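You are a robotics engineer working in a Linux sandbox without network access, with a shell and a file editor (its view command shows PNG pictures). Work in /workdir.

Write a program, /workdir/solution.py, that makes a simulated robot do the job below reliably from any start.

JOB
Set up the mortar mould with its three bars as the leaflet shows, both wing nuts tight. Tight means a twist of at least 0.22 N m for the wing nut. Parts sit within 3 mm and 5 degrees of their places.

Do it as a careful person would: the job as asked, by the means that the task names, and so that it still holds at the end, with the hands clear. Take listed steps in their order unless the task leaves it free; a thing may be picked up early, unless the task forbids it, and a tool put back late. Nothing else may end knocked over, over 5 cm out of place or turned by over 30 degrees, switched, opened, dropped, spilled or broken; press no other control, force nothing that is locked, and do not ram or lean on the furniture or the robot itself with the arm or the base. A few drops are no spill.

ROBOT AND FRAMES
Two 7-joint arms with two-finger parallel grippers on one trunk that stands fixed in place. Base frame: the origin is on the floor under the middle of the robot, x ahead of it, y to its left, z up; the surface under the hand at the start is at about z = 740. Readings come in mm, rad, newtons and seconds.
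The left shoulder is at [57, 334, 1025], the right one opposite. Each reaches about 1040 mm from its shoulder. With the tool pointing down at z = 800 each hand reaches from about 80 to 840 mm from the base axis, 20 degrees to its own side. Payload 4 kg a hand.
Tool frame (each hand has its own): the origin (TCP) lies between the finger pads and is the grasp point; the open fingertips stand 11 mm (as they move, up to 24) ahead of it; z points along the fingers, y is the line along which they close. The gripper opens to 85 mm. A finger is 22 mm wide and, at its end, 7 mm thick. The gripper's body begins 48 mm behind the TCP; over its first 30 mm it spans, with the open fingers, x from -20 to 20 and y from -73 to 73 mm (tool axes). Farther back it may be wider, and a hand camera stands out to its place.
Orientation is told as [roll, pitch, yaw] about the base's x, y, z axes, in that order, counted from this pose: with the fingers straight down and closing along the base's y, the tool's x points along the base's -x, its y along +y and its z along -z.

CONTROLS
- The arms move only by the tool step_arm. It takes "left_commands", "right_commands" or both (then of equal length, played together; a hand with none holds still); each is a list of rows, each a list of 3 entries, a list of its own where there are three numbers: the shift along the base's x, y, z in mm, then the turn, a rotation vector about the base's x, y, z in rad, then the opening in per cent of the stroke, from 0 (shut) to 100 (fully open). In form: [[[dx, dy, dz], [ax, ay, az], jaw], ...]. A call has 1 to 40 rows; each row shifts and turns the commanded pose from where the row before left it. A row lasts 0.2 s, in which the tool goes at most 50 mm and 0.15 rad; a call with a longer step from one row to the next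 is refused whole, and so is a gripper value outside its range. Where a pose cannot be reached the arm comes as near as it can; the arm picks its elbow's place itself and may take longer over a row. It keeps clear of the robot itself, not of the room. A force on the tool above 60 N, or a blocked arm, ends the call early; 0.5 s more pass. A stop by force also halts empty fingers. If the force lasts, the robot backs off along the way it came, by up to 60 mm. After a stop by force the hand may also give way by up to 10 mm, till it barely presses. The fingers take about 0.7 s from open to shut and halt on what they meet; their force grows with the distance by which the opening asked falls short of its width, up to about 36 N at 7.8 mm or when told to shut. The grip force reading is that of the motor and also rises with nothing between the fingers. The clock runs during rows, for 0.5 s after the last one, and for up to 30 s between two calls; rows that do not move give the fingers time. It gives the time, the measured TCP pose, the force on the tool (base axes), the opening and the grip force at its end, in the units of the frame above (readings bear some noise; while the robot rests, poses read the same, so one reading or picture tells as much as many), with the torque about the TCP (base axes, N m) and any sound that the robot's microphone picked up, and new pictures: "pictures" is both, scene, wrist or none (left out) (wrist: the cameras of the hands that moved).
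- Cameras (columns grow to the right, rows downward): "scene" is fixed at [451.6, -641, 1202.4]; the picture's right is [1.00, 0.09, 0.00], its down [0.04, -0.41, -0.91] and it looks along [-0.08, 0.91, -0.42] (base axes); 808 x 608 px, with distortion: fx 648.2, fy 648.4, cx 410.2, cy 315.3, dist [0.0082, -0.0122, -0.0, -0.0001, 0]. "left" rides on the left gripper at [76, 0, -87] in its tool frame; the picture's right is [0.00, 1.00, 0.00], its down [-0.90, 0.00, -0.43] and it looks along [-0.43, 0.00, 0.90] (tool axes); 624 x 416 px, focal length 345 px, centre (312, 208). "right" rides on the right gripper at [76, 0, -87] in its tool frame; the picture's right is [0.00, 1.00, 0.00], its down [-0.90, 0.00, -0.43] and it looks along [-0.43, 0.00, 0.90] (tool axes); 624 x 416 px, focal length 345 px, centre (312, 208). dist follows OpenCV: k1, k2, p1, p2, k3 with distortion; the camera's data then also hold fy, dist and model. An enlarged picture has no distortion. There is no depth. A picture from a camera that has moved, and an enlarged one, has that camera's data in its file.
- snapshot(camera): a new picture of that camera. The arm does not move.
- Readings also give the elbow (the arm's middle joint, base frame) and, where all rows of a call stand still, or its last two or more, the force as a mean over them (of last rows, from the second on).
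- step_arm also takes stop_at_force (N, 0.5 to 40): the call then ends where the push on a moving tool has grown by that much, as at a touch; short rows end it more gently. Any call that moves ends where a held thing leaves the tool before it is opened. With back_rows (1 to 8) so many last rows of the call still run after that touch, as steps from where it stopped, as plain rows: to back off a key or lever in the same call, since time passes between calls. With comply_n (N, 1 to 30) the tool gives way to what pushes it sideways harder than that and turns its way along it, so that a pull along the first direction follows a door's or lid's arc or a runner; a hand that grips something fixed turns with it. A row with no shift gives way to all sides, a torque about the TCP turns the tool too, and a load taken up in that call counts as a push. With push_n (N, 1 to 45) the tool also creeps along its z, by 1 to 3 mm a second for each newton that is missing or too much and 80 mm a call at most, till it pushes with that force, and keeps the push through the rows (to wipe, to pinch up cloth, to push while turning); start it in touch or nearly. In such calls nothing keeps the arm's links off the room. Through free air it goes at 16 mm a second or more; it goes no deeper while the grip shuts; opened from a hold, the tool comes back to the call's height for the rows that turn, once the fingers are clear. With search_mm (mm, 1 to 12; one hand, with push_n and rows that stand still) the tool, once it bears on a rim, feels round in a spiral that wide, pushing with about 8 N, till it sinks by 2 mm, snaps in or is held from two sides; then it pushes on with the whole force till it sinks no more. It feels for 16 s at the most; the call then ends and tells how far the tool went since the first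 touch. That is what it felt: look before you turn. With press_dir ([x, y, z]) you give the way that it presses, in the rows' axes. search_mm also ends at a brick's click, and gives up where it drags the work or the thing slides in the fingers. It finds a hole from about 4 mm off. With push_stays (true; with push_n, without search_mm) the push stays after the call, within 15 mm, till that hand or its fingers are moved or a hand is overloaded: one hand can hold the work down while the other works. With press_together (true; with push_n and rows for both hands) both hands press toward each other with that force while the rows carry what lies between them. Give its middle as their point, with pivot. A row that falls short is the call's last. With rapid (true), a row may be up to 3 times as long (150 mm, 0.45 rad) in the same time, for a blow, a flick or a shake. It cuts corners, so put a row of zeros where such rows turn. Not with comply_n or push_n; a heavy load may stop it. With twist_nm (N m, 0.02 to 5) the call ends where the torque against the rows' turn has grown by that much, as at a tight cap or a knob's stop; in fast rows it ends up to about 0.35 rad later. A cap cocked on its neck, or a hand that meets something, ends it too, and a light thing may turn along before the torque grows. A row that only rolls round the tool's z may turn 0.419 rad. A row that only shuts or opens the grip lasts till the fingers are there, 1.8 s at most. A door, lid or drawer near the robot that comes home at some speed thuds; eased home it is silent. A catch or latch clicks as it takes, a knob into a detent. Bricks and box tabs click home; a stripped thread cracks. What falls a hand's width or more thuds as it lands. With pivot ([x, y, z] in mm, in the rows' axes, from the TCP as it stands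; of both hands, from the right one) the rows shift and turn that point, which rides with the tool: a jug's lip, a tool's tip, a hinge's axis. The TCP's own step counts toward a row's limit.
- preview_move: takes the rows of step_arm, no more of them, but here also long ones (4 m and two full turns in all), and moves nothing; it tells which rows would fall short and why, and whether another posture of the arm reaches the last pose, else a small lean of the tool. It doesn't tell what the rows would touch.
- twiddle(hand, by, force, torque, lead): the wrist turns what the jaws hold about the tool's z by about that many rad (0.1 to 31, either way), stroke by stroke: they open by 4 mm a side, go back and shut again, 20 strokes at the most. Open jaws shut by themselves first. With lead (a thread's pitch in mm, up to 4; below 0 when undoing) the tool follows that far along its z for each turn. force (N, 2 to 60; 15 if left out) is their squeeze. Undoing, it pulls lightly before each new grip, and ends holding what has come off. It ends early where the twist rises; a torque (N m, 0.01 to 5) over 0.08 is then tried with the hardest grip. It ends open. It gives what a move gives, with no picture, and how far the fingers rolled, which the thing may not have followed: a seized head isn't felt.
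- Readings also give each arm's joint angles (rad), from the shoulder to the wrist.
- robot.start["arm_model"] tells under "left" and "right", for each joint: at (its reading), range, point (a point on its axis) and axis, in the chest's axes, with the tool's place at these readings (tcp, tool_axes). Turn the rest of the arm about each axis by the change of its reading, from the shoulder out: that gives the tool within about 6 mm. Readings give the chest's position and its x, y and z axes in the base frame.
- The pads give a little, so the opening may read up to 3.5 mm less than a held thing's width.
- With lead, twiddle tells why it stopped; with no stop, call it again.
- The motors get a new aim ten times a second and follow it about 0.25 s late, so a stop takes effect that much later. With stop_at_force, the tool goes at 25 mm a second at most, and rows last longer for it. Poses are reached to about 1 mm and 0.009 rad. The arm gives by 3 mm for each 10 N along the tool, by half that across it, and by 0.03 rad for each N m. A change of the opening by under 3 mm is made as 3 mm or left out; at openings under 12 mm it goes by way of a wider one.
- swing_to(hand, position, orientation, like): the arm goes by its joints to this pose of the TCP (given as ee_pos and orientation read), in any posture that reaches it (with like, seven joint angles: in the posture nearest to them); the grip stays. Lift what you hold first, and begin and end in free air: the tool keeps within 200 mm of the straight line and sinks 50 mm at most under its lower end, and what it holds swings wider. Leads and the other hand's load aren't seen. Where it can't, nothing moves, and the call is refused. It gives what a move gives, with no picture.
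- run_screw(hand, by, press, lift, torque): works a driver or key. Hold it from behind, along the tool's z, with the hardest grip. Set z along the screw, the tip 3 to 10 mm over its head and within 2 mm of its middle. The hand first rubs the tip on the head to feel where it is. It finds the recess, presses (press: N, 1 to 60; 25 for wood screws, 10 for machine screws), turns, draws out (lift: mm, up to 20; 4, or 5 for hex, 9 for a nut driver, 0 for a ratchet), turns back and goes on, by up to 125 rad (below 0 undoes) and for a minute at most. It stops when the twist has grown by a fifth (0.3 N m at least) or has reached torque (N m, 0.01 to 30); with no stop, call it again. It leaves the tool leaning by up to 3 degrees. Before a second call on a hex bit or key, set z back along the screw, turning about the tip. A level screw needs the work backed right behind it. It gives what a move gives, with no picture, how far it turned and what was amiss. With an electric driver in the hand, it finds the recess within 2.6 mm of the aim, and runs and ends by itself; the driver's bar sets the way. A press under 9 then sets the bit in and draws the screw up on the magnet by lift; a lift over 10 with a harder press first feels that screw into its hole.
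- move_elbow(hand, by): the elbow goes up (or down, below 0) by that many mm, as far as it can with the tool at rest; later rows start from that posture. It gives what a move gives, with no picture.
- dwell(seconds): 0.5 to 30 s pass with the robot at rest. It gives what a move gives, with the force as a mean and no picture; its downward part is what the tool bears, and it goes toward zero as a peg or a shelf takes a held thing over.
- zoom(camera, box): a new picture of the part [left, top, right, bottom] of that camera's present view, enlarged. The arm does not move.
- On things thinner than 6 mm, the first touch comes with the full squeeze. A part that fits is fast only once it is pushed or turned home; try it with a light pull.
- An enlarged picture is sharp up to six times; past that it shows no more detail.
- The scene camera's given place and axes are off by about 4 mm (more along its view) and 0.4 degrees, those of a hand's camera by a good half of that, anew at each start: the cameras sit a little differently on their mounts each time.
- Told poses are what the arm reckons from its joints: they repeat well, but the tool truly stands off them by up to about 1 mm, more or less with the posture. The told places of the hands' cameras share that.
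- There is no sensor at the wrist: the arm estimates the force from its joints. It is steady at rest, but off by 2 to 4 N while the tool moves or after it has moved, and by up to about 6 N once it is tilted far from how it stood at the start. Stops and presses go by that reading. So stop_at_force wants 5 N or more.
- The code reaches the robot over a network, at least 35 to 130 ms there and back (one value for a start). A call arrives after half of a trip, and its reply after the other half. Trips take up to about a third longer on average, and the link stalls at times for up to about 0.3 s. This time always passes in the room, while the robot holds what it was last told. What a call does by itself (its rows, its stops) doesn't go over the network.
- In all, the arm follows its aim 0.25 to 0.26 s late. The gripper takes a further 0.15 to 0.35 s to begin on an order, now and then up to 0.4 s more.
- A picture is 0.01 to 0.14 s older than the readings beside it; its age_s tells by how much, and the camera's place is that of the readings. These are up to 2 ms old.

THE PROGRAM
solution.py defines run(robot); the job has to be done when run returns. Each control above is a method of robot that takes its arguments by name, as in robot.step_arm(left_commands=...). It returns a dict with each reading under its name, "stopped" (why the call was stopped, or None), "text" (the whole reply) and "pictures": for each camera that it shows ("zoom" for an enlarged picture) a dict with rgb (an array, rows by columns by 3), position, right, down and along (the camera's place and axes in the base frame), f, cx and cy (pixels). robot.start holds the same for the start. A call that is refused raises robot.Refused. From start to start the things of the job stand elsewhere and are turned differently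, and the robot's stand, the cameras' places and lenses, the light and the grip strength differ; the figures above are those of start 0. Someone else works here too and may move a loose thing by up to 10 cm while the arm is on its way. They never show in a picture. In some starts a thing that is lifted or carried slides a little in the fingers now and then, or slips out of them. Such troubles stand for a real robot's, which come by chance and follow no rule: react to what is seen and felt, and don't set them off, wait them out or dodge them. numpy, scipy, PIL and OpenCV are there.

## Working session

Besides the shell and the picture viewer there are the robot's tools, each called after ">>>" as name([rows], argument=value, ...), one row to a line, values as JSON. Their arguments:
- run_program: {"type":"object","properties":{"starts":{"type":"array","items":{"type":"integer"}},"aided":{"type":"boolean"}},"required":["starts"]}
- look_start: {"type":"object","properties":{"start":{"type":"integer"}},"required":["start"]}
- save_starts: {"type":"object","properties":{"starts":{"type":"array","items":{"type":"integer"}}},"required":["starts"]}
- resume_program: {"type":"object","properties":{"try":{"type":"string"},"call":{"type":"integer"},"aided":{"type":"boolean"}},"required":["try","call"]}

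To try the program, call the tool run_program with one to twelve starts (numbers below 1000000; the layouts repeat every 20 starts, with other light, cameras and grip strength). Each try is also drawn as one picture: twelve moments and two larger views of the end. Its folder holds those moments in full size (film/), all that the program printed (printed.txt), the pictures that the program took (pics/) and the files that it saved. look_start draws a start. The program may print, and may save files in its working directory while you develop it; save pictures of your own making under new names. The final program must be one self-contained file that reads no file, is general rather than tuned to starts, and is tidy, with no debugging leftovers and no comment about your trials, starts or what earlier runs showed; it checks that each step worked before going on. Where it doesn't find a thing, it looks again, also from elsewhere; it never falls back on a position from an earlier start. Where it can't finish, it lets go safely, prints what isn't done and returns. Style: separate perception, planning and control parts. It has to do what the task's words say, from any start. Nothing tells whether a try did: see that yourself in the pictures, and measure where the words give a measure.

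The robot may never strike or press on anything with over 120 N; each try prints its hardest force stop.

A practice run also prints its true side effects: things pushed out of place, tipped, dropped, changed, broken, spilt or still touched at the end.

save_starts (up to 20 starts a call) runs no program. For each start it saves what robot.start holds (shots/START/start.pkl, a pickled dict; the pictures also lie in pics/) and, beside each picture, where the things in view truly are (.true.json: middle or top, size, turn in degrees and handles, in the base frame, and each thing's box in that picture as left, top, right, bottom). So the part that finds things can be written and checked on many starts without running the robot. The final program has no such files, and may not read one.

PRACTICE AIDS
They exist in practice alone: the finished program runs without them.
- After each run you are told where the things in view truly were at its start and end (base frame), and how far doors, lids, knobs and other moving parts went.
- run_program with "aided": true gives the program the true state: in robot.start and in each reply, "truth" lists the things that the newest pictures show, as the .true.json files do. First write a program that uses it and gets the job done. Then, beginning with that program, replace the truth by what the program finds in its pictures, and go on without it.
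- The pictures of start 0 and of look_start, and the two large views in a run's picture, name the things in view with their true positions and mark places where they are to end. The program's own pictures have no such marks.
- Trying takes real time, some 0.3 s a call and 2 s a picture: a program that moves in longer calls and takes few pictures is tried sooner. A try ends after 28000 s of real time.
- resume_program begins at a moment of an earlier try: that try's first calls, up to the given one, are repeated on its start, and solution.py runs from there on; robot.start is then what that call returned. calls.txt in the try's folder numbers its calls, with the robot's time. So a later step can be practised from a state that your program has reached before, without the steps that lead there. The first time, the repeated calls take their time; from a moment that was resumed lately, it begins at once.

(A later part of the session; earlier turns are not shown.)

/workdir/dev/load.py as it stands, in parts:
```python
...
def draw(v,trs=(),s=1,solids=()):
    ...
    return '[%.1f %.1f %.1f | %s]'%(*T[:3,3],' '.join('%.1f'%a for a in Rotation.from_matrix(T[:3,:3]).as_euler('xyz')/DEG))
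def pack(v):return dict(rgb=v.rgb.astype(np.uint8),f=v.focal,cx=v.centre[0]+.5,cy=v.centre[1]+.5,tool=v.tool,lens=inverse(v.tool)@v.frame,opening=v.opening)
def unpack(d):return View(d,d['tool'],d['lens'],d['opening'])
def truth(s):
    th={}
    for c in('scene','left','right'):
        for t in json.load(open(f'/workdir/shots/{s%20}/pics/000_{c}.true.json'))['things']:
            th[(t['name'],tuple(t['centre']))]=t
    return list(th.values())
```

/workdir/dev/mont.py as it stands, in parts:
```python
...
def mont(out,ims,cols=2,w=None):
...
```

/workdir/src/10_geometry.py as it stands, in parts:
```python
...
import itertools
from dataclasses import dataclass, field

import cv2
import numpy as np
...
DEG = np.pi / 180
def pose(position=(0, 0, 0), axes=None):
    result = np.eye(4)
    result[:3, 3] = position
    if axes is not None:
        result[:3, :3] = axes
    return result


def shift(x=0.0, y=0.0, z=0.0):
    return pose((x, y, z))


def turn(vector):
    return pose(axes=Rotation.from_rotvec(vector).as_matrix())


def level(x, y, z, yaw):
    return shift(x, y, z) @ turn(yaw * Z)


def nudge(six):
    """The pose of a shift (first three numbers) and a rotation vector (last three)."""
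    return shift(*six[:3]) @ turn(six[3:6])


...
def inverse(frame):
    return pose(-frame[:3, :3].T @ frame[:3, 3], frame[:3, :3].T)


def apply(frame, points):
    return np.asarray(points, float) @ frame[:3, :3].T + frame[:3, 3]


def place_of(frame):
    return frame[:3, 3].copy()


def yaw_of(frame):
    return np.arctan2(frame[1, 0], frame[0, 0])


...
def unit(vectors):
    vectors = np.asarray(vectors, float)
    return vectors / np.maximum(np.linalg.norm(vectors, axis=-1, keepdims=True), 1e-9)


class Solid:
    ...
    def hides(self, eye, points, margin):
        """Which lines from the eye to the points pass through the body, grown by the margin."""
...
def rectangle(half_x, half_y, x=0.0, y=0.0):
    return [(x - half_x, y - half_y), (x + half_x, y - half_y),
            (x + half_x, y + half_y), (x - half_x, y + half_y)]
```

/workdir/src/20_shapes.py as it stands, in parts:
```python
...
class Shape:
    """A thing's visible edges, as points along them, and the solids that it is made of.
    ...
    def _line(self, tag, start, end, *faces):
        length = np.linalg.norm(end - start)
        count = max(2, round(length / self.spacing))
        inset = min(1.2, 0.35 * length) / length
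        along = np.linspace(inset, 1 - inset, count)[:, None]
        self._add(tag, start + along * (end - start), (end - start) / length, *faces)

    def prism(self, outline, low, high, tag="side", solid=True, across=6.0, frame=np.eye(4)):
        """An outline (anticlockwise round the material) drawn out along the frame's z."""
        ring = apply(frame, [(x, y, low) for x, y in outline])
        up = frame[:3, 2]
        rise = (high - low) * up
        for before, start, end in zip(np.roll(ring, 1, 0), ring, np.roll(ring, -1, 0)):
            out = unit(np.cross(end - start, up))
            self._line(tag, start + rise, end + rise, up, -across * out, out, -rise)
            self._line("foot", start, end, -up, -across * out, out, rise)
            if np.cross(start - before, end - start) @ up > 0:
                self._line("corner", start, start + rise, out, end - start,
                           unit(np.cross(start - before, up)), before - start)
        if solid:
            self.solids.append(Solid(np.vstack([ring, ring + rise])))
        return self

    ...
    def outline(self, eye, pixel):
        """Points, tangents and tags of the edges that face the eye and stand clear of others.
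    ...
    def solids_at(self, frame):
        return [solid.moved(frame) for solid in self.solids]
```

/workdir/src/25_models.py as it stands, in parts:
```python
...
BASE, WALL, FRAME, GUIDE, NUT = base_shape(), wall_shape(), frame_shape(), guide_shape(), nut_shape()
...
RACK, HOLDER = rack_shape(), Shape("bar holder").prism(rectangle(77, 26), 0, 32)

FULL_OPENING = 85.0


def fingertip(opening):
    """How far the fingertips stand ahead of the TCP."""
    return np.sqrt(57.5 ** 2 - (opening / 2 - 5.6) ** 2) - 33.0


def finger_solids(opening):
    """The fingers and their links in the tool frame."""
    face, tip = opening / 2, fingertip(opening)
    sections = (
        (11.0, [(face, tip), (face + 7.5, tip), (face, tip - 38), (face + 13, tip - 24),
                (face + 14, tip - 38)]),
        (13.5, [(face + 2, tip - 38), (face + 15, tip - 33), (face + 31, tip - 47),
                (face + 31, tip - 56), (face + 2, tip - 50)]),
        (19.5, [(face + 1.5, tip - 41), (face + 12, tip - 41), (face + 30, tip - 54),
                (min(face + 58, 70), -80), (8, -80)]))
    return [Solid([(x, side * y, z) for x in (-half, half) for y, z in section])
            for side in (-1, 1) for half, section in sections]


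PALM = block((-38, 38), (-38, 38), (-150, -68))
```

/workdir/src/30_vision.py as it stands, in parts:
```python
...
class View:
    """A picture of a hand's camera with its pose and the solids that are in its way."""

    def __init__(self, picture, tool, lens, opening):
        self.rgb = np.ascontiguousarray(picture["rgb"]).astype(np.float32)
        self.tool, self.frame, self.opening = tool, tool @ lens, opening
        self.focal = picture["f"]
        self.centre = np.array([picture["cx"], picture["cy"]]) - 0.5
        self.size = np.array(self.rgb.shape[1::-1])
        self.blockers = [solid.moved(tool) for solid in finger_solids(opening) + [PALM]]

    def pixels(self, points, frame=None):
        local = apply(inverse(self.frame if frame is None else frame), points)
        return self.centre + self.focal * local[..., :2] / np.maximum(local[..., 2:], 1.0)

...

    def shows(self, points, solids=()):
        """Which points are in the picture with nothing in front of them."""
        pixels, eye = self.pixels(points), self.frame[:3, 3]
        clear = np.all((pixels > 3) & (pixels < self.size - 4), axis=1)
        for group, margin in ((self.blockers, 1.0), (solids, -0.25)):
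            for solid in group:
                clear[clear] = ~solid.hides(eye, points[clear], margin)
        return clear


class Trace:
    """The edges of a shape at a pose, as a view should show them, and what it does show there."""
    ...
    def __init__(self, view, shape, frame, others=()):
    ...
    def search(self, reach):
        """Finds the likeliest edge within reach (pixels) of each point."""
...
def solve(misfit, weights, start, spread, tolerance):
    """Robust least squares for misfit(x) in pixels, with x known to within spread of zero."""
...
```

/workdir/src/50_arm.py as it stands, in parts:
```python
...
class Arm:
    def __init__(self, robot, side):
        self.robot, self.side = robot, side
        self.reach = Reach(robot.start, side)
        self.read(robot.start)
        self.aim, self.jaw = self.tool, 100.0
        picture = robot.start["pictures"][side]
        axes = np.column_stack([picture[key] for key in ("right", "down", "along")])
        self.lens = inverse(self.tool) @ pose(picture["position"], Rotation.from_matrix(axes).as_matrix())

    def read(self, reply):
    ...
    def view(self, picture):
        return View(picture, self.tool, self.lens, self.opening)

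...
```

View /workdir/pics/a.png

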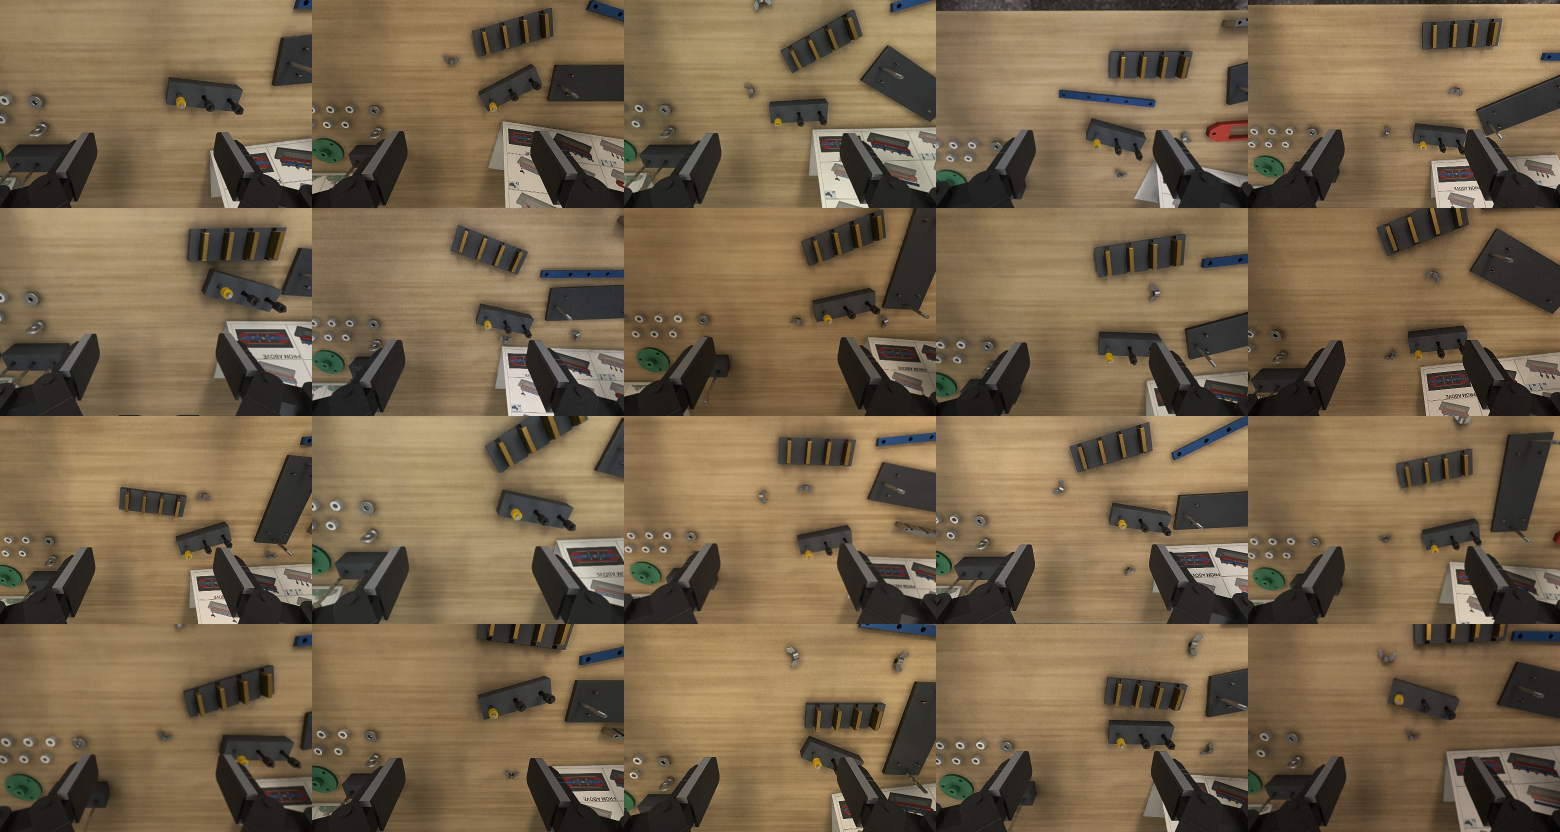

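```bash
cd /workdir; cat > /tmp/a.py <<'E'
exec(open('/workdir/dev/load.py').read())
ims=[]
print([(s,t['centre'],t['yaw']) for s in range(20) for t in truth(s) if t['name']=='leaflet'])
d=pickle.load(open(f'shots/0/start.pkl','rb'))
for c in('scene','left'):
    p=d['pictures'][c];F=pose(p['position'],np.column_stack([p[k] for k in('right','down','along')]));v=View(p,F,np.eye(4),85)
    t=[t for t in truth(0) if t['name']=='leaflet'][0];T=level(*t['centre'][:2],740,t['yaw']*DEG)
    im=draw(v,s=1)
    pts=[(-210,-96,0),(210,-96,0),(210,96,265),(-210,96,265),(-210,96,0),(210,96,0)]
    for a,b in((0,1),(1,2),(2,3),(3,0),(0,4),(1,5),(3,4),(2,5)):
        for p in v.pixels(apply(T,np.linspace(pts[a],pts[b],60))):cv2.circle(im,tuple((p).astype(int)),1,(0,0,255),-1)
    ims.append(im)
mont('pics/b.png',ims,2)
E
python3 /tmp/a.py
```

```text
[(0, [825.0, 236.0, 873.0], -81.0)]
```

View /workdir/pics/b.png

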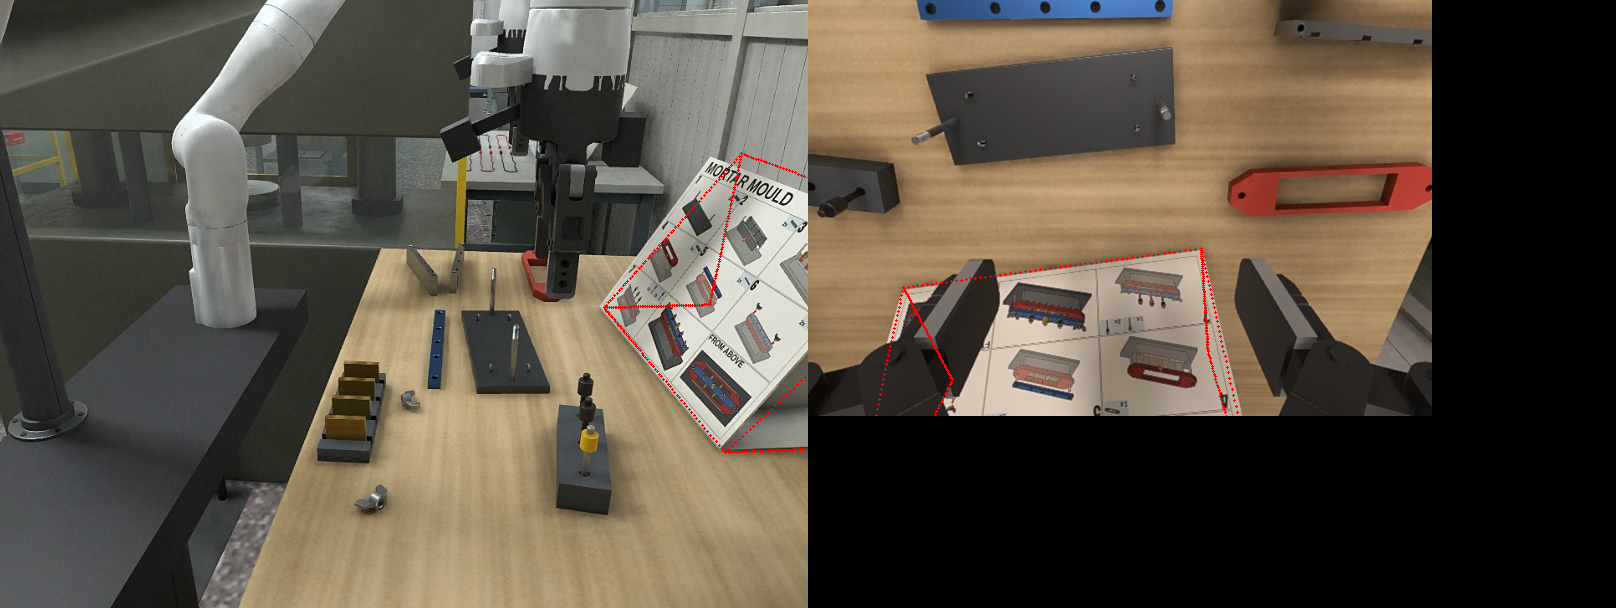

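```bash
cd /workdir; python3 - <<'E'
import re
p='src/25_models.py';s=open(p).read()
s=s.replace('''FULL_OPENING = 85.0
''','''LEAFLET = Shape("leaflet", 8.0).prism([(0, 0), (193, 0), (153, 265)], -210, 210,
                                      frame=pose(axes=np.column_stack([Y, Z, X])))

FULL_OPENING = 85.0
''')
open(p,'w').write(s)
p='src/30_vision.py';s=open(p).read()
s=s.replace('''        self.tool, self.frame, self.opening = tool, tool @ lens, opening
''','''        self.tool, self.frame, self.opening = tool, tool @ lens, opening
        self.wood = None
''') if False else s
open(p,'w').write(s)
E
cat > src/35_search.py <<'E'


# ======================================================================================
# Perception: finding things on the table
# ======================================================================================

# Tints are log(red / green) and log(blue / green), counted from those of the wooden table.
TINTS = {"wood": (0.0, 0.0), "grey": (-0.15, 0.26), "red": (0.76, 0.11), "blue": (-0.64, 0.72),
         "brass": (0.07, -0.33), "yellow": (0.07, -1.0)}


def log_colours(rgb):
    """Two tints and the lightness of each pixel."""
    logs = np.log(cv2.GaussianBlur(rgb, (0, 0), 0.7) + 6)
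    return np.dstack([logs[..., 0] - logs[..., 1], logs[..., 2] - logs[..., 1], logs.mean(axis=2)])


def wood_colour(views):
    colours = np.vstack([log_colours(view.rgb)[::4, ::4].reshape(-1, 3) for view in views])
    red, blue, light = colours.T
    woody = (red > 0.02) & (red < 0.5) & (blue < -0.15) & (blue > -0.8) & (light > 4.0)
    return np.median(colours[woody], axis=0)


def tint_share(colours, names):
    """How surely each colour is one of the named tints, from 0 to 1."""
    away = {name: np.linalg.norm(colours[..., :2] - tint, axis=-1) for name, tint in TINTS.items()}
    wanted = np.min([away[name] for name in names], axis=0)
    other = np.min([away[name] for name in away if name not in names], axis=0)
    return np.clip(0.5 + (other - wanted) / 0.25, 0, 1)


def edge_field(image, floor):
    """Edges as vectors at twice their angle, of length 1 where they are well above the floor."""
    image = np.atleast_3d(image)
    across, down = (ndimage.correlate1d(image, (-1, 0, 1), axis) for axis in (1, 0))
    strength = np.sum(across ** 2 + down ** 2, axis=2, keepdims=True) + floor ** 2
    return np.dstack([np.sum(across ** 2 - down ** 2, axis=2),
                      np.sum(2 * across * down, axis=2)]) / strength


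@dataclass(eq=False)
class Stance:
    """One way in which a shape rests on a level surface, and how it then looks from above."""
    shape: Shape
    tints: tuple
    height: float
    period: float = np.pi
    rest: np.ndarray = field(default_factory=pose)
    patch: list = None

    def outlines(self):
        if self.patch:
            return [np.array(self.patch, float)]
        return [solid.corners[:, :2] for solid in self.shape.solids_at(self.rest)]

    def radius(self):
        return np.linalg.norm(np.vstack(self.outlines()), axis=1).max()

    def template(self, yaw, cell):
        half, fine = int(self.radius() / cell) + 5, 4
        mask = np.zeros((fine * (2 * half + 1),) * 2, np.uint8)
        for corners in self.outlines():
            spots = (corners @ turn(yaw * Z)[:2, :2].T / cell + half + 0.5) * fine - 0.5
            cv2.fillConvexPoly(mask, cv2.convexHull(np.round(spots).astype(np.int32)), 1)
        inside = cv2.resize(mask.astype(np.float32), None, fx=1 / fine, fy=1 / fine,
                            interpolation=cv2.INTER_AREA)
        around = cv2.dilate(inside, cv2.getStructuringElement(cv2.MORPH_ELLIPSE, (7, 7))) - inside
        edges = edge_field(cv2.GaussianBlur(inside, (0, 0), 0.6), 0.6)
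        return np.dstack([inside / inside.sum(), around / around.sum(),
                          2 * edges / np.linalg.norm(edges, axis=2).sum()]).astype(np.float32)


def plan_view(views, grid, tints):
    """For points of a level plane: whether all views show the tints there, whether some view
    shows something else, and the edges on which the views agree."""
    points = grid.reshape(-1, 3)
    count, share, other = np.zeros((3, *grid.shape[:2]), np.float32)
    edges = np.zeros((*grid.shape[:2], 2), np.float32)
    for view in views:
        seen = view.shows(points).reshape(count.shape)
        if not seen.any():
            continue
        colours = view.colours(view.pixels(grid), view.tints())
        here = tint_share(colours, tints)
        count += seen
        share += seen * here
        other = np.maximum(other, seen * (1 - here))
        edges += ndimage.binary_erosion(seen)[..., None] * edge_field(colours * (1, 1, 0.5), 0.15)
    votes = np.maximum(count, 1)
    return np.dstack([(2 * share - count) / votes, (2 * other - 1) * (count > 0),
                      edges / votes[..., None]]).astype(np.float32)


def candidates(stance, views, area, floor, count, cell):
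    """The poses within the area (low and high corner) at which the plan view matches best."""
    half = int(stance.radius() / cell) + 5
    xs, ys = (np.arange(low - half * cell, high + (half + 1) * cell, cell) for low, high in zip(*area))
    grid = np.dstack([*np.meshgrid(xs, ys), np.full((len(ys), len(xs)), floor + stance.height)])
    chart = plan_view(views, grid, stance.tints)
    steps = int(np.ceil(stance.period / min(1.6 * cell / stance.radius(), 12 * DEG)))
    best, best_yaw = np.full((len(ys) - 2 * half, len(xs) - 2 * half), -9.0), 0.0
    for yaw in np.arange(steps) * stance.period / steps:
        score = cv2.matchTemplate(chart, stance.template(yaw, cell), cv2.TM_CCORR)
        best, best_yaw = np.maximum(best, score), np.where(score > best, yaw, best_yaw)
    rows, columns = np.nonzero(best == ndimage.maximum_filter(best, int(16 / cell) | 1))
    order = np.argsort(-best[rows, columns])[:count]
    return [(best[row, column] / 4,
             level(xs[column + half], ys[row + half], floor, best_yaw[row, column]) @ stance.rest)
            for row, column in zip(rows[order], columns[order])]
E
python3 - <<'E'
p='/workdir/src/30_vision.py';s=open(p).read()
s=s.replace('''    def __init__(self, picture, tool, lens, opening):
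''','''    def __init__(self, picture, tool, lens, opening, wood=None):
''').replace('''        self.focal = picture["f"]
''','''        self.focal, self.wood = picture["f"], wood
''').replace('''    def shows(self''','''    def tints(self):
        return (log_colours(self.rgb) - self.wood).astype(np.float32)

    def shows(self''')
s+='''

ON_TABLE = np.array([5.0, 5.0, 0.3, 1e-4, 1e-4, 0.1])


@dataclass
class Fit:
    frame: np.ndarray
    support: float
    seen: int
    doubt: np.ndarray


def fit(shape, frame, views, spread=ON_TABLE, others=(), reaches=(6, 3, 2), axes=None):
    """Moves the shape onto the edges that the views show.

    spread tells how far it may shift along and turn about the axes (a pose; level by default).
    The support is the share of its edges that were found where they should be.
    """
    axes = pose(place_of(frame)) if axes is None else axes
    moved = lambda six: axes @ nudge(six) @ inverse(axes) @ frame
    six, doubt = np.zeros(6), np.diag(spread ** 2)
    for reach in reaches:
        traces = [Trace(view, shape, moved(six), others).search(reach) for view in views]
        weights = np.concatenate([trace.weights for trace in traces])
        if len(weights) < 6:
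            return Fit(frame, 0.0, len(weights), spread)
        misfit = lambda six: np.concatenate([trace.misfit(moved(six)) for trace in traces])
        six, doubt = solve(misfit, weights, six, spread, 0.25 * reach)
    support = np.mean(np.minimum(2 * weights, 1) * np.exp(-0.5 * (misfit(six) / (0.4 * reach)) ** 2))
    return Fit(moved(six), support, len(weights), np.sqrt(np.diag(doubt)))
'''
open(p,'w').write(s)
E
cat > /tmp/a.py <<'E'
exec(open('/workdir/dev/load.py').read())
ST=dict(base=Stance(BASE,('grey',),12),wall=Stance(WALL,('grey',),40),frame=Stance(FRAME,('red',),16),guide=Stance(GUIDE,('blue',),12),
 rack=Stance(RACK,('grey','brass'),18),holder=Stance(HOLDER,('grey','yellow'),32),nut=Stance(NUT,('grey',),9,2*np.pi,shift(0,10.6,8.4)@turn(90*DEG*X)),
 leaf=Stance(LEAFLET,('grey',),5,2*np.pi,shift(0,-8,0),rectangle(210,8)))
for s in map(int,sys.argv[1:]):
    D=pickle.load(open(f'runs/009_start{s}/survey.pkl','rb'));V=[]
    for side in D:
        vs=[unpack(d) for d in D[side]];w=wood_colour(vs)
        for v in vs:v.wood=w
        V+=vs
    print('==',s,[(t['name'].split()[-1],t['centre'][:2],t['yaw']) for t in truth(s) if t['name'].split()[-1] not in('divider','bar')])
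    for n,st in ST.items():
        t=time.time();c=candidates(st,V,((180,-520),(920,720)),740,4,2 if n=='nut' else 2.5);t1=time.time()
        out=[]
        for sc,T in c:
            f=fit(st.shape,T,V);out.append('%.2f/%.2f (%d %d %d)'%(sc,f.support,*f.frame[:2,3],yaw_of(f.frame)/DEG))
        print('%-7s'%n,' '.join('%-27s'%o for o in out),'%.1f %.1f'%(t1-t,time.time()-t1))
E
python3 /tmp/a.py 3 6 13 17
```

```text
== 3 [('base', [500.0, 177.0], -74.0), ('wall', [388.0, 91.0], 93.0), ('wall', [634.0, 410.0], 38.0), ('frame', [659.0, 163.0], -85.0), ('guide', [567.0, -241.0], 83.0), ('nut', [828.0, -190.0], -118.0), ('nut', [688.0, -15.0], -146.0), ('holder', [481.0, -149.0], -90.0), ('holder', [675.0, -216.0], -108.0)]
base    0.70/0.57 (499 178 106)     0.37/0.50 (626 700 70)      0.33/0.26 (323 414 89)      0.33/0.32 (323 346 90)      4.0 0.3
wall    0.61/0.50 (387 92 92)       0.56/0.60 (634 409 38)      0.41/0.35 (375 -79 89)      0.41/0.33 (377 307 90)      3.2 0.2
frame   0.76/0.58 (657 162 94)      0.23/0.32 (685 160 74)      0.20/0.25 (577 35 21)       0.20/0.28 (741 14 144)      4.9 0.2
guide   0.78/0.56 (564 -241 83)     0.25/0.39 (548 719 83)      0.25/0.42 (869 92 66)       0.24/0.40 (860 65 68)       4.2 0.1
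rack    0.63/0.55 (479 -149 89)     0.52/0.33 (678 -203 72)     0.50/0.30 (671 -225 71)     0.44/0.44 (804 -3 76)       3.0 0.1
holder  0.47/0.52 (672 -216 72)     0.43/0.46 (481 -152 89)     0.41/0.48 (481 -169 89)     0.39/0.32 (818 115 64)      2.7 0.1
nut     0.54/0.58 (692 -24 -146)    0.47/0.58 (838 -194 -118)   0.43/0.26 (490 -78 -179)    0.43/0.28 (469 -55 -4)      3.2 0.1
leaf    0.45/0.32 (362 202 -85)     0.45/0.31 (364 173 -85)     0.40/0.58 (373 -332 89)     0.39/0.40 (372 -210 90)     10.4 0.1
== 6 [('base', [548.0, 31.0], -88.0), ('wall', [380.0, 110.0], 62.0), ('wall', [475.0, 412.0], 94.0), ('frame', [605.0, 354.0], -91.0), ('guide', [465.0, -10.0], -90.0), ('nut', [669.0, -208.0], -98.0), ('nut', [655.0, 9.0], 36.0), ('holder', [407.0, -272.0], -109.0), ('holder', [594.0, -220.0], -104.0)]
base    0.79/0.67 (549 30 92)       0.36/0.49 (504 647 93)      0.35/0.41 (219 125 90)      0.35/0.29 (220 110 90)      3.9 0.3
wall    0.67/0.62 (379 106 61)      0.65/0.72 (475 414 94)      0.50/0.60 (470 481 94)      0.43/0.54 (466 549 93)      3.0 0.2
frame   0.81/0.73 (607 353 89)      0.23/0.35 (575 347 109)     0.22/0.33 (637 347 68)      0.22/0.33 (617 164 96)      4.1 0.2
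guide   0.78/0.54 (466 -9 90)       0.26/0.37 (434 694 97)      0.25/0.55 (462 718 89)      0.24/0.36 (436 679 97)      4.2 0.1
rack    0.61/0.49 (407 -271 68)     0.56/0.44 (594 -229 75)     0.53/0.53 (396 -297 70)     0.47/0.50 (729 -127 87)     3.1 0.1
holder  0.64/0.48 (594 -220 73)     0.45/0.49 (716 -139 87)     0.44/0.38 (523 79 92)       0.43/0.41 (523 72 92)       2.7 0.1
nut     0.54/0.64 (651 17 35)       0.51/0.60 (682 -210 -105)   0.47/0.43 (461 -199 -64)    0.45/0.37 (431 -185 -30)    3.3 0.1
leaf    0.45/0.39 (458 579 -86)     0.45/0.36 (459 563 -86)     0.45/0.38 (461 532 -86)     0.42/0.31 (473 607 92)      10.4 0.1
== 13 [('base', [538.0, 211.0], -87.0), ('wall', [385.0, 462.0], -122.0), ('wall', [238.0, 330.0], -96.0), ('frame', [521.0, 496.0], -76.0), ('guide', [343.0, 155.0], 117.0), ('nut', [474.0, -228.0], -30.0), ('nut', [746.0, -28.0], 125.0), ('holder', [381.0, -102.0], -74.0), ('holder', [554.0, -20.0], -100.0)]
base    0.72/0.45 (537 210 94)      0.44/0.43 (544 134 93)      0.39/0.34 (755 187 92)      0.33/0.31 (546 53 91)       4.0 0.3
wall    0.54/0.41 (243 -306 89)     0.53/0.48 (381 464 57)      0.52/0.39 (243 -265 89)     0.47/0.35 (243 -180 89)     3.1 0.2
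frame   0.77/0.61 (517 499 103)     0.29/0.43 (505 551 104)     0.25/0.26 (487 493 83)      0.25/0.25 (547 511 125)     4.4 0.2
guide   0.80/0.59 (344 150 117)     0.24/0.43 (689 203 90)      0.23/0.33 (223 -343 89)     0.23/0.39 (692 182 90)      4.3 0.2
rack    0.59/0.53 (382 -104 105)    0.54/0.35 (558 -20 81)      0.47/0.50 (389 -131 105)    0.41/0.33 (667 134 92)      3.1 0.1
holder  0.67/0.51 (551 -21 80)      0.44/0.39 (662 131 92)      0.43/0.38 (217 -269 89)     0.43/0.35 (217 -245 90)     2.7 0.1
nut     0.47/0.56 (480 -226 -40)    0.45/0.58 (732 -32 124)     0.44/0.39 (416 -116 -100)   0.43/0.37 (403 -70 -92)     3.4 0.1
leaf    0.46/0.55 (223 -226 89)     0.46/0.58 (223 -239 89)     0.45/0.25 (210 -278 -90)    0.45/0.26 (209 -260 -90)    10.3 0.1
== 17 [('base', [631.0, 156.0], 178.0), ('wall', [425.0, 495.0], -92.0), ('wall', [479.0, 360.0], -95.0), ('frame', [705.0, 463.0], -79.0), ('guide', [401.0, 86.0], -96.0), ('nut', [460.0, 62.0], 171.0), ('nut', [450.0, -163.0], 21.0), ('holder', [581.0, -39.0], -90.0), ('holder', [693.0, -55.0], -113.0)]
base    0.70/0.57 (631 158 177)     0.55/0.50 (653 157 177)     0.42/0.43 (549 161 177)     0.38/0.40 (530 162 177)     4.2 0.3
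wall    0.66/0.54 (480 362 85)      0.65/0.53 (424 491 88)      0.47/0.45 (551 -32 90)      0.44/0.44 (376 -67 89)      3.1 0.2
frame   0.71/0.60 (702 458 100)     0.23/0.25 (773 582 18)      0.22/0.30 (732 463 81)      0.22/0.27 (759 610 39)      4.4 0.2
guide   0.83/0.63 (403 89 83)       0.23/0.40 (549 721 80)      0.20/0.45 (677 455 100)     0.20/0.35 (723 465 100)     4.4 0.1
rack    0.62/0.60 (578 -36 89)      0.53/0.50 (578 -13 90)      0.52/0.50 (578 -60 90)      0.48/0.48 (697 -54 66)      3.1 0.1
holder  0.54/0.19 (578 166 177)     0.51/0.63 (694 -51 66)      0.49/0.18 (598 165 177)     0.49/0.12 (665 163 -2)      2.7 0.1
nut     0.50/0.70 (447 -149 22)     0.48/0.73 (460 55 171)      0.46/0.38 (551 -7 119)      0.45/0.40 (551 -51 114)     3.2 0.1
leaf    0.43/0.47 (372 161 90)      0.43/0.57 (372 94 90)       0.43/0.41 (372 190 90)      0.43/0.47 (372 174 90)      10.0 0.1
```

```bash
cd /workdir; python3 - <<'E'
p='src/20_shapes.py';s=open(p).read()
s=s.replace('''    def prism(self''','''    def mark(self, start, end, normal):
        """A line drawn on a face."""
        start, end = np.array(start, float), np.array(end, float)
        across = 6.0 * unit(np.cross(normal, end - start))
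        self._line("mark", start, end, normal, across, normal, across)

    def prism(self''')
open(p,'w').write(s)
p='src/25_models.py';s=open(p).read()
s=s.replace('''def finger_solids(''','''def pads_shape(opening):
    """The edges of the finger pads that the hand's own camera sees, in the tool frame."""
    shape, tip = Shape("pads", 1.5), fingertip(opening)
    for side in (-1, 1):
        face = side * opening / 2
        for y in (face + side * 1.4, face + side * 6.6):
            shape.mark((11, y, tip - 36), (11, y, tip - 4), X)
        shape.mark((-11, face, tip - 34), (-11, face, tip - 5), -side * Y)
        shape.mark((-7, face, tip), (7, face, tip), -side * Y)
    return shape


def finger_solids(''')
open(p,'w').write(s)
E
cat > src/30_vision.py <<'E'


# ======================================================================================
# Perception: fitting the models to the edges in a picture
# ======================================================================================


def log_colours(rgb):
    """Two tints, log(red / green) and log(blue / green), and the lightness of each pixel."""
    logs = np.log(cv2.GaussianBlur(rgb, (0, 0), 0.7) + 6)
    return np.dstack([logs[..., 0] - logs[..., 1], logs[..., 2] - logs[..., 1], logs.mean(axis=2)])


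def edge_field(image, floor):
    """Edges as vectors at twice their angle, of length 1 where they are well above the floor."""
    image = np.atleast_3d(image)
    across, down = (ndimage.correlate1d(image, (-1, 0, 1), axis) for axis in (1, 0))
    strength = np.sum(across ** 2 + down ** 2, axis=2, keepdims=True) + floor ** 2
    return np.dstack([np.sum(across ** 2 - down ** 2, axis=2),
                      np.sum(2 * across * down, axis=2)]) / strength


@dataclass
class Camera:
    """A hand's camera: its pose in the tool frame and the colour that it sees the table in."""
    lens: np.ndarray
    wood: np.ndarray = None


class View:
    """A picture of a hand's camera with its pose and the fingers that are in its way."""

    def __init__(self, picture, tool, camera, opening):
        self.rgb = np.ascontiguousarray(picture["rgb"]).astype(np.float32)
        self.tool, self.camera, self.opening = tool, camera, opening
        self.focal = picture["f"]
        self.centre = np.array([picture["cx"], picture["cy"]]) - 0.5
        self.size = np.array(self.rgb.shape[1::-1])
        self.blockers = [solid.moved(tool) for solid in finger_solids(opening) + [PALM]]

    @property
    def frame(self):
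        return self.tool @ self.camera.lens

    @cached_property
    def tints(self):
        return (log_colours(self.rgb) - self.camera.wood).astype(np.float32)

    @cached_property
    def edges(self):
        return edge_field(np.log(cv2.GaussianBlur(self.rgb, (0, 0), 1.0) + 12), 0.12).astype(np.float32)

    def pixels(self, points, frame=None):
        local = apply(inverse(self.frame if frame is None else frame), points)
        return self.centre + self.focal * local[..., :2] / np.maximum(local[..., 2:], 1.0)

    def colours(self, pixels, image=None):
        pixels = np.asarray(pixels, np.float32)
        grid = pixels.reshape(len(pixels), -1, 2)
        values = cv2.remap(self.rgb if image is None else image, grid[..., 0], grid[..., 1],
                           cv2.INTER_LINEAR, borderMode=cv2.BORDER_REPLICATE)
        return values.reshape(*pixels.shape[:-1], -1)

    def shows(self, points, solids=(), fingers=True):
        """Which points are in the picture with nothing in front of them."""
        pixels, eye = self.pixels(points), self.frame[:3, 3]
        clear = np.all((pixels > 3) & (pixels < self.size - 4), axis=1)
        for group, margin in ((self.blockers if fingers else (), 1.0), (solids, -0.25)):
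            for solid in group:
                clear[clear] = ~solid.hides(eye, points[clear], margin)
        return clear


class Trace:
    """The edges of a shape at a pose, as a view should show them, and what it does show there."""

    STEP = 0.5
    FAINTEST = 2.0

    def __init__(self, view, shape, frame, others=()):
        self.view = view
        points, tangents, tags = shape.outline(apply(inverse(frame), view.frame[:3, 3]),
                                               1 / view.focal)
        keep = view.shows(apply(frame, points), shape.solids_at(frame) + list(others),
                          fingers=shape.name != "pads")
        self.points, self.tags = points[keep], tags[keep]
        self.pixels = view.pixels(apply(frame, self.points))
        self.along = unit(view.pixels(apply(frame, self.points + 0.1 * tangents[keep])) - self.pixels)
        self.normals = self.along[:, ::-1] * (1, -1)
        self.targets, self.weights = self.pixels, np.zeros(len(self.points))

    def merit(self, frames):
        """For each of the poses: on how many of the points the view has an edge of their slant."""
        if not len(self.points):
            return np.zeros(len(frames))
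        points = self.points @ frames[:, :3, :3].transpose(0, 2, 1) + frames[:, None, :3, 3]
        x, y = self.normals.T
        slant = np.column_stack([x * x - y * y, 2 * x * y])
        return np.sum(self.view.colours(self.view.pixels(points), self.view.edges) * slant, axis=(1, 2))

    def search(self, reach):
        """Finds the likeliest edge within reach (pixels) of each point."""
        if not len(self.points):
            return self
        offsets = np.arange(-reach - 1, reach + 1.01, self.STEP)
        line = self.pixels[:, None] + offsets[:, None] * self.normals[:, None]
        profile = sum(self.view.colours(line + side * self.along[:, None]) for side in (-1, 0, 1)) / 3
        change = np.linalg.norm(profile[:, 2:] - profile[:, :-2], axis=2) / np.sqrt(3)
        left, middle, right = change[:, :-2], change[:, 1:-1], change[:, 2:]
        peaks = (middle >= left) & (middle > right) & (middle > self.FAINTEST)
        merit = peaks * np.sqrt(middle) * np.exp(-0.5 * (offsets[2:-2] / (0.7 * reach)) ** 2)
        rows, best = np.arange(len(change)), merit.argmax(axis=1)
        left, middle, right = left[rows, best], middle[rows, best], right[rows, best]
        fraction = 0.5 * (left - right) / np.minimum(left - 2 * middle + right, -1e-6)
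        found = offsets[best + 2] + self.STEP * np.clip(fraction, -1, 1)
        self.targets = self.pixels + found[:, None] * self.normals
        self.weights = peaks[rows, best] * middle / (middle + 6.0)
        return self

    def misfit(self, frame, camera=None):
        pixels = self.view.pixels(apply(frame, self.points), camera)
        return np.sum((pixels - self.targets) * self.normals, axis=1)


def solve(misfit, weights, start, spread, tolerance):
    """Robust least squares for misfit(x) in pixels, with x known to within spread of zero."""
    steps = np.diag(spread * 1e-3)
    base = misfit(start)
    slopes = np.column_stack([(misfit(start + step) - base) / 1e-3 for step in steps])
    change = np.zeros(len(start))
    for width in (4 * tolerance, 2 * tolerance, tolerance, tolerance, tolerance):
        weight = weights / (1 + ((base + slopes @ change) / width) ** 2) ** 2
        normal = slopes.T @ (weight[:, None] * slopes) + np.eye(len(start))
        change = -np.linalg.solve(normal, slopes.T @ (weight * base) + start / spread)
    return start + change * spread, np.sqrt(np.diag(np.linalg.inv(normal))) * spread


ON_TABLE = np.array([5.0, 5.0, 0.3, 1e-4, 1e-4, 0.1])


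@dataclass
class Fit:
    """A fitted pose, the share of its edges that the views bear out, and how sure each number is."""
    frame: np.ndarray
    support: float
    seen: int
    doubt: np.ndarray


def fit(shape, frame, views, spread=ON_TABLE, others=(), reaches=(5, 3, 2), axes=None, trials=None):
    """Moves the shape onto the edges that the views show.

    spread tells how far it may shift along and turn about the axes (a pose; level by default).
    trials are such shifts and turns, of which the best is the one to start from.
    """
    axes = pose(place_of(frame)) if axes is None else axes
    moved = lambda six: axes @ nudge(six) @ inverse(axes) @ frame
    six = np.zeros(6)
    if trials is not None:
        frames = np.tile(np.eye(4), (len(trials), 1, 1))
        frames[:, :3, :3], frames[:, :3, 3] = Rotation.from_rotvec(trials[:, 3:]).as_matrix(), trials[:, :3]
        frames = axes @ frames @ inverse(axes) @ frame
        merit = sum(Trace(view, shape, frame, others).merit(frames) for view in views)
        six = trials[np.argmax(merit * np.exp(-0.02 * np.sum((trials / spread) ** 2, axis=1)))]
    for reach in reaches:
        traces = [Trace(view, shape, moved(six), others).search(reach) for view in views]
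        weights = np.concatenate([trace.weights for trace in traces])
        if len(weights) < 6:
            return Fit(frame, 0.0, len(weights), spread)
        misfit = lambda six: np.concatenate([trace.misfit(moved(six)) for trace in traces])
        six, doubt = solve(misfit, weights, six, spread, 0.25 * reach)
    close = np.exp(-0.5 * (misfit(six) / (0.4 * reach)) ** 2)
    return Fit(moved(six), np.mean(np.clip(3 * weights - 0.6, 0, 1) * close), len(weights), doubt)


def lattice(*ranges):
    """All combinations of six numbers, each given as (half its range, its step) or as 0."""
    values = [np.arange(-span[0], span[0] + span[1] / 2, span[1]) if span else [0.0] for span in ranges]
    return np.stack(np.meshgrid(*values), axis=-1).reshape(-1, 6)


def mount_from_pads(views):
    """Corrects a camera's place on its hand by where it sees the open fingers."""
    camera, opening = views[0].camera, views[0].opening
    rgb = np.median([view.rgb for view in views], axis=0)
    picture = {"rgb": rgb, "f": views[0].focal, "cx": views[0].centre[0] + 0.5,
               "cy": views[0].centre[1] + 0.5}
    found = fit(pads_shape(opening), pose(), [View(picture, pose(), camera, opening)],
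                np.array([2.5] * 3 + [0.005] * 3), axes=camera.lens, reaches=(4, 3, 2, 2),
                trials=lattice((6, 0.6), (6, 0.6), (6, 1.5), 0, 0, 0))
    camera.lens = inverse(found.frame) @ camera.lens
    return found
E
python3 - <<'E'
p='/workdir/src/35_search.py';s=open(p).read()
a=s.index('def log_colours');b=s.index('def wood_colour');s=s[:a]+s[b:]
a=s.index('def edge_field');b=s.index('@dataclass(eq=False)');s=s[:a]+s[b:]
s=s.replace('view.tints()','view.tints')
open(p,'w').write(s)
p='/workdir/src/10_geometry.py';s=open(p).read()
s=s.replace('from dataclasses import dataclass, field\n','from dataclasses import dataclass, field\nfrom functools import cached_property\n')
open(p,'w').write(s)
p='/workdir/src/50_arm.py';s=open(p).read()
s=s.replace('''        self.lens = inverse(self.tool) @ pose(picture["position"], Rotation.from_matrix(axes).as_matrix())''','''        told = pose(picture["position"], Rotation.from_matrix(axes).as_matrix())
        self.camera = Camera(inverse(self.tool) @ told)''').replace('self.tool, self.lens, self.opening','self.tool, self.camera, self.opening')
open(p,'w').write(s)
p='/workdir/dev/load.py';s=open(p).read()
s=s.replace("def unpack(d):return View(d,d['tool'],d['lens'],d['opening'])","def unpack(d,cam=None):return View(d,d['tool'],cam or Camera(d['lens'],d.get('wood')),d['opening'])").replace("opening=v.opening)","opening=v.opening,wood=v.camera.wood)")
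s+='''
def load_survey(path):
    D=pickle.load(open(path,'rb'));V={}
    for side in D:
        cam=Camera(D[side][0]['lens']);V[side]=[unpack(d,cam) for d in D[side]];cam.wood=wood_colour(V[side])
    return V
def six(T):return np.r_[T[:3,3],Rotation.from_matrix(T[:3,:3]).as_rotvec()*1000]
'''
open(p,'w').write(s)
E
cat > /tmp/a.py <<'E'
exec(open('/workdir/dev/load.py').read())
for s in (3,6,13,17):
    VV=load_survey(f'runs/009_start{s}/survey.pkl');V=VV['left']+VV['right']
    T={t['name'].split()[-1]:level(*t['centre'][:2],740,t['yaw']*DEG) for t in truth(s)}
    def rep():
        for n,sh in(('base',BASE),('frame',FRAME),('guide',GUIDE)):
            f=fit(sh,T[n],V);e=[]
            for v in V:
                g=fit(sh,T[n],[v],reaches=(7,4,2))
                if g.doubt[:2].max()<.3:e.append((g.frame-T[n])[:2,3])
            print('   ',n,'%.2f'%f.support,(f.frame-T[n])[:2,3],'per view sd',np.std(e,0),len(e))
    print('==',s);rep()
    for side in VV:
        L=VV[side][0].camera.lens;f=mount_from_pads(VV[side]);print(side,'%.2f'%f.support,six(inverse(L)@VV[side][0].camera.lens),f.doubt*[1,1,1,1e3,1e3,1e3])
    rep()
E
python3 /tmp/a.py
```

```text
== 3
    base 0.55 [-0.6   1.65] per view sd [0. 0.] 1
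    frame 0.58 [-1.82 -1.1 ] per view sd [1.01 1.99] 3
    guide 0.50 [ 0.14 -0.72] per view sd [1.93 0.32] 2
left 0.91 [ 0.34  2.11 -2.25 -1.51  1.11  3.35] [0.48 0.43 0.27 4.01 3.32 2.82]
right 0.98 [-1.39  1.52 -1.72  0.23 -1.48  1.2 ] [0.47 0.41 0.26 3.9  3.19 2.7 ]
    base 0.75 [ 0.09 -0.29] per view sd [0.4  0.76] 3
    frame 0.80 [-0.16  0.53] per view sd [0.34 0.06] 3
    guide 0.84 [ 0.2  -0.24] per view sd [0.06 0.81] 2
== 6
    base 0.67 [ 1.61 -0.21] per view sd [0.39 2.29] 2
    frame 0.73 [ 2.51 -0.37] per view sd [0.53 1.84] 2
    guide 0.51 [0.32 0.06] per view sd [2.41 0.04] 2
left 0.91 [ 0.55  2.01  5.83  1.07 -0.52 -0.08] [0.47 0.4  0.22 3.79 3.19 2.53]
right 0.96 [ 2.48  0.07  1.79  0.08  0.05 -1.28] [0.46 0.41 0.23 3.91 3.12 2.51]
    base 0.77 [ 0.66 -1.01] per view sd [0.21 0.7 ] 2
    frame 0.84 [0.89 0.85] per view sd [0.21 1.36] 3
    guide 0.86 [ 0.43 -0.08] per view sd [0.3  0.87] 4
== 13
    base 0.43 [-0.1   0.53] per view sd [0. 0.] 1
    frame 0.51 [-1.45 -2.96] per view sd [2.86 2.61] 2
    guide 0.59 [ 1.01 -4.01] per view sd [2.53 2.86] 3
left 0.97 [-1.5  -1.39  1.67  2.04 -2.26 -0.54] [0.45 0.41 0.23 3.92 3.11 2.53]
right 0.96 [ 0.5   0.45 -5.39  0.32  0.45  1.98] [0.48 0.42 0.25 4.01 3.33 2.63]
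    base 0.70 [-0.7   0.16] per view sd [0. 0.] 1
    frame 0.81 [-0.46  0.4 ] per view sd [0.68 0.69] 3
    guide 0.69 [ 0.53 -0.7 ] per view sd [0.21 1.03] 3
== 17
    base 0.54 [0.81 1.7 ] per view sd [1.  2.4] 3
    frame 0.46 [1.06 0.97] per view sd [1.68 2.4 ] 3
    guide 0.63 [2.17 3.73] per view sd [1.67 2.69] 3
left 0.94 [-1.29  1.91 -0.23 -1.71 -1.05 -2.9 ] [0.48 0.42 0.25 3.94 3.28 2.69]
right 0.95 [ 1.79 -1.76 -1.67  0.77  0.76 -0.28] [0.48 0.43 0.28 4.05 3.34 2.82]
    base 0.74 [-0.24 -0.33] per view sd [0.67 0.24] 2
    frame 0.87 [-0.05 -0.97] per view sd [0.37 0.12] 3
    guide 0.82 [0.18 0.7 ] per view sd [0.26 0.53] 3
```

```bash
cd /workdir; sed -i 's/trials=lattice((6, 0.6), (6, 0.6), (6, 1.5), 0, 0, 0))/trials=lattice((7.2, 0.6), (7.2, 0.6), (10.5, 1.5), 0, 0, 0))/; s/np.array(\[2.5\] \* 3 + \[0.005\] \* 3)/np.array([2.5, 2.5, 4.0, 0.004, 0.004, 0.004])/' src/30_vision.py
cat > /tmp/a.py <<'E'
exec(open('/workdir/dev/load.py').read())
ST=dict(base=Stance(BASE,('grey',),12),wall=Stance(WALL,('grey',),40),
 rack=Stance(RACK,('grey','brass'),18),holder=Stance(HOLDER,('grey','yellow'),32),nut=Stance(NUT,('grey',),9,2*np.pi,shift(0,10.6,8.4)@turn(90*DEG*X)),
 leaf=Stance(LEAFLET,('grey',),5,2*np.pi,shift(0,-8,0),rectangle(210,8)))
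for s in map(int,sys.argv[1:]):
    VV=load_survey(f'runs/009_start{s}/survey.pkl');V=VV['left']+VV['right']
    for side in VV:mount_from_pads(VV[side])
    print('==',s,[(t['name'].split()[-1],*map(int,t['centre'][:2])) for t in truth(s) if t['name'].split()[-1] in('wall','holder','nut')])
    for n,st in ST.items():
        if n in('leaf','base'):continue
        t=time.time();c=candidates(st,V,((180,-520),(920,720)),740,5,2 if n=='nut' else 2.5);t1=time.time()
        out=[]
        for sc,T in c:
            f=fit(st.shape,T,V);out.append('%.2f/%.2f (%d %d %d)'%(sc,f.support,*f.frame[:2,3],yaw_of(f.frame)/DEG))
        print('%-7s'%n,' '.join('%-27s'%o for o in out))
    if s==13:mont('pics/a.png',[draw(v) for v in VV['left'][:1]+VV['left'][1:3]+VV['left'][3:]],3,520)
E
python3 /tmp/a.py 3 6 13 17
```

```text
== 3 [('wall', 388, 91), ('wall', 634, 410), ('nut', 828, -190), ('nut', 688, -15), ('holder', 481, -149), ('holder', 675, -216)]
wall    0.71/0.83 (634 410 38)      0.62/0.72 (388 90 93)       0.44/0.41 (376 -86 89)      0.43/0.40 (376 -65 90)      0.43/0.40 (376 -170 89)    
rack    0.65/0.83 (480 -148 90)     0.54/0.64 (480 -121 90)     0.50/0.37 (680 -211 72)     0.44/0.36 (804 -4 77)       0.43/0.35 (830 103 76)     
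holder  0.53/0.78 (675 -215 72)     0.42/0.55 (483 -145 90)     0.42/0.40 (784 -12 76)      0.40/0.37 (353 288 90)      0.40/0.29 (805 62 73)      
nut     0.64/0.75 (693 -23 -143)    0.53/0.73 (837 -195 -117)   0.41/0.31 (456 -59 31)      0.41/0.29 (504 -59 -31)     0.41/0.33 (505 -86 -138)   
== 6 [('wall', 380, 110), ('wall', 475, 412), ('nut', 669, -208), ('nut', 655, 9), ('holder', 407, -272), ('holder', 594, -220)]
wall    0.70/0.79 (381 109 62)      0.66/0.75 (475 413 94)      0.45/0.53 (468 514 93)      0.42/0.22 (583 20 92)       0.42/0.50 (466 547 93)     
rack    0.65/0.75 (407 -271 70)     0.59/0.35 (593 -224 77)     0.58/0.35 (596 -212 77)     0.55/0.61 (398 -297 70)     0.49/0.45 (725 -126 87)    
holder  0.65/0.74 (594 -220 76)     0.48/0.50 (712 -139 87)     0.45/0.43 (717 -44 87)      0.44/0.36 (523 77 92)       0.43/0.38 (719 -2 87)      
nut     0.59/0.59 (648 17 36)       0.56/0.74 (680 -208 -98)    0.49/0.37 (460 -196 -57)    0.44/0.34 (428 -183 -17)    0.42/0.37 (362 -323 122)   
== 13 [('wall', 385, 462), ('wall', 238, 330), ('nut', 474, -228), ('nut', 746, -28), ('holder', 381, -102), ('holder', 554, -20)]
wall    0.68/0.60 (385 462 58)      0.54/0.54 (238 330 83)      0.54/0.34 (240 -307 89)     0.47/0.35 (235 312 84)      0.47/0.29 (240 -208 89)    
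rack    0.58/0.38 (556 -11 80)      0.58/0.57 (380 -103 105)    0.48/0.48 (372 -77 105)     0.46/0.52 (385 -123 105)    0.43/0.37 (662 387 93)     
holder  0.71/0.66 (554 -20 80)      0.46/0.30 (215 155 88)      0.45/0.27 (655 284 90)      0.45/0.31 (658 269 92)      0.45/0.26 (655 301 91)     
nut     0.57/0.66 (735 -34 125)     0.53/0.66 (480 -223 -32)    0.43/0.41 (428 -162 -57)    0.43/0.42 (415 -111 -96)    0.43/0.34 (402 -65 -88)    
== 17 [('wall', 425, 495), ('wall', 479, 360), ('nut', 460, 62), ('nut', 450, -163), ('holder', 581, -39), ('holder', 693, -55)]
wall    0.69/0.72 (479 359 84)      0.66/0.62 (425 494 87)      0.58/0.51 (481 385 84)      0.51/0.41 (549 -37 90)      0.43/0.44 (375 -200 90)    
rack    0.62/0.70 (580 -39 90)      0.53/0.40 (579 -10 91)      0.51/0.61 (580 -57 90)      0.46/0.38 (695 -58 65)      0.41/0.49 (845 45 98)      
holder  0.53/0.79 (692 -55 66)      0.51/0.16 (579 161 177)     0.44/0.13 (600 162 0)       0.44/0.16 (666 166 -2)      0.41/0.42 (823 80 97)      
nut     0.57/0.75 (446 -151 20)     0.55/0.78 (458 52 170)      0.43/0.39 (549 -47 110)     0.42/0.36 (549 28 72)       0.42/0.41 (555 50 33)      
```

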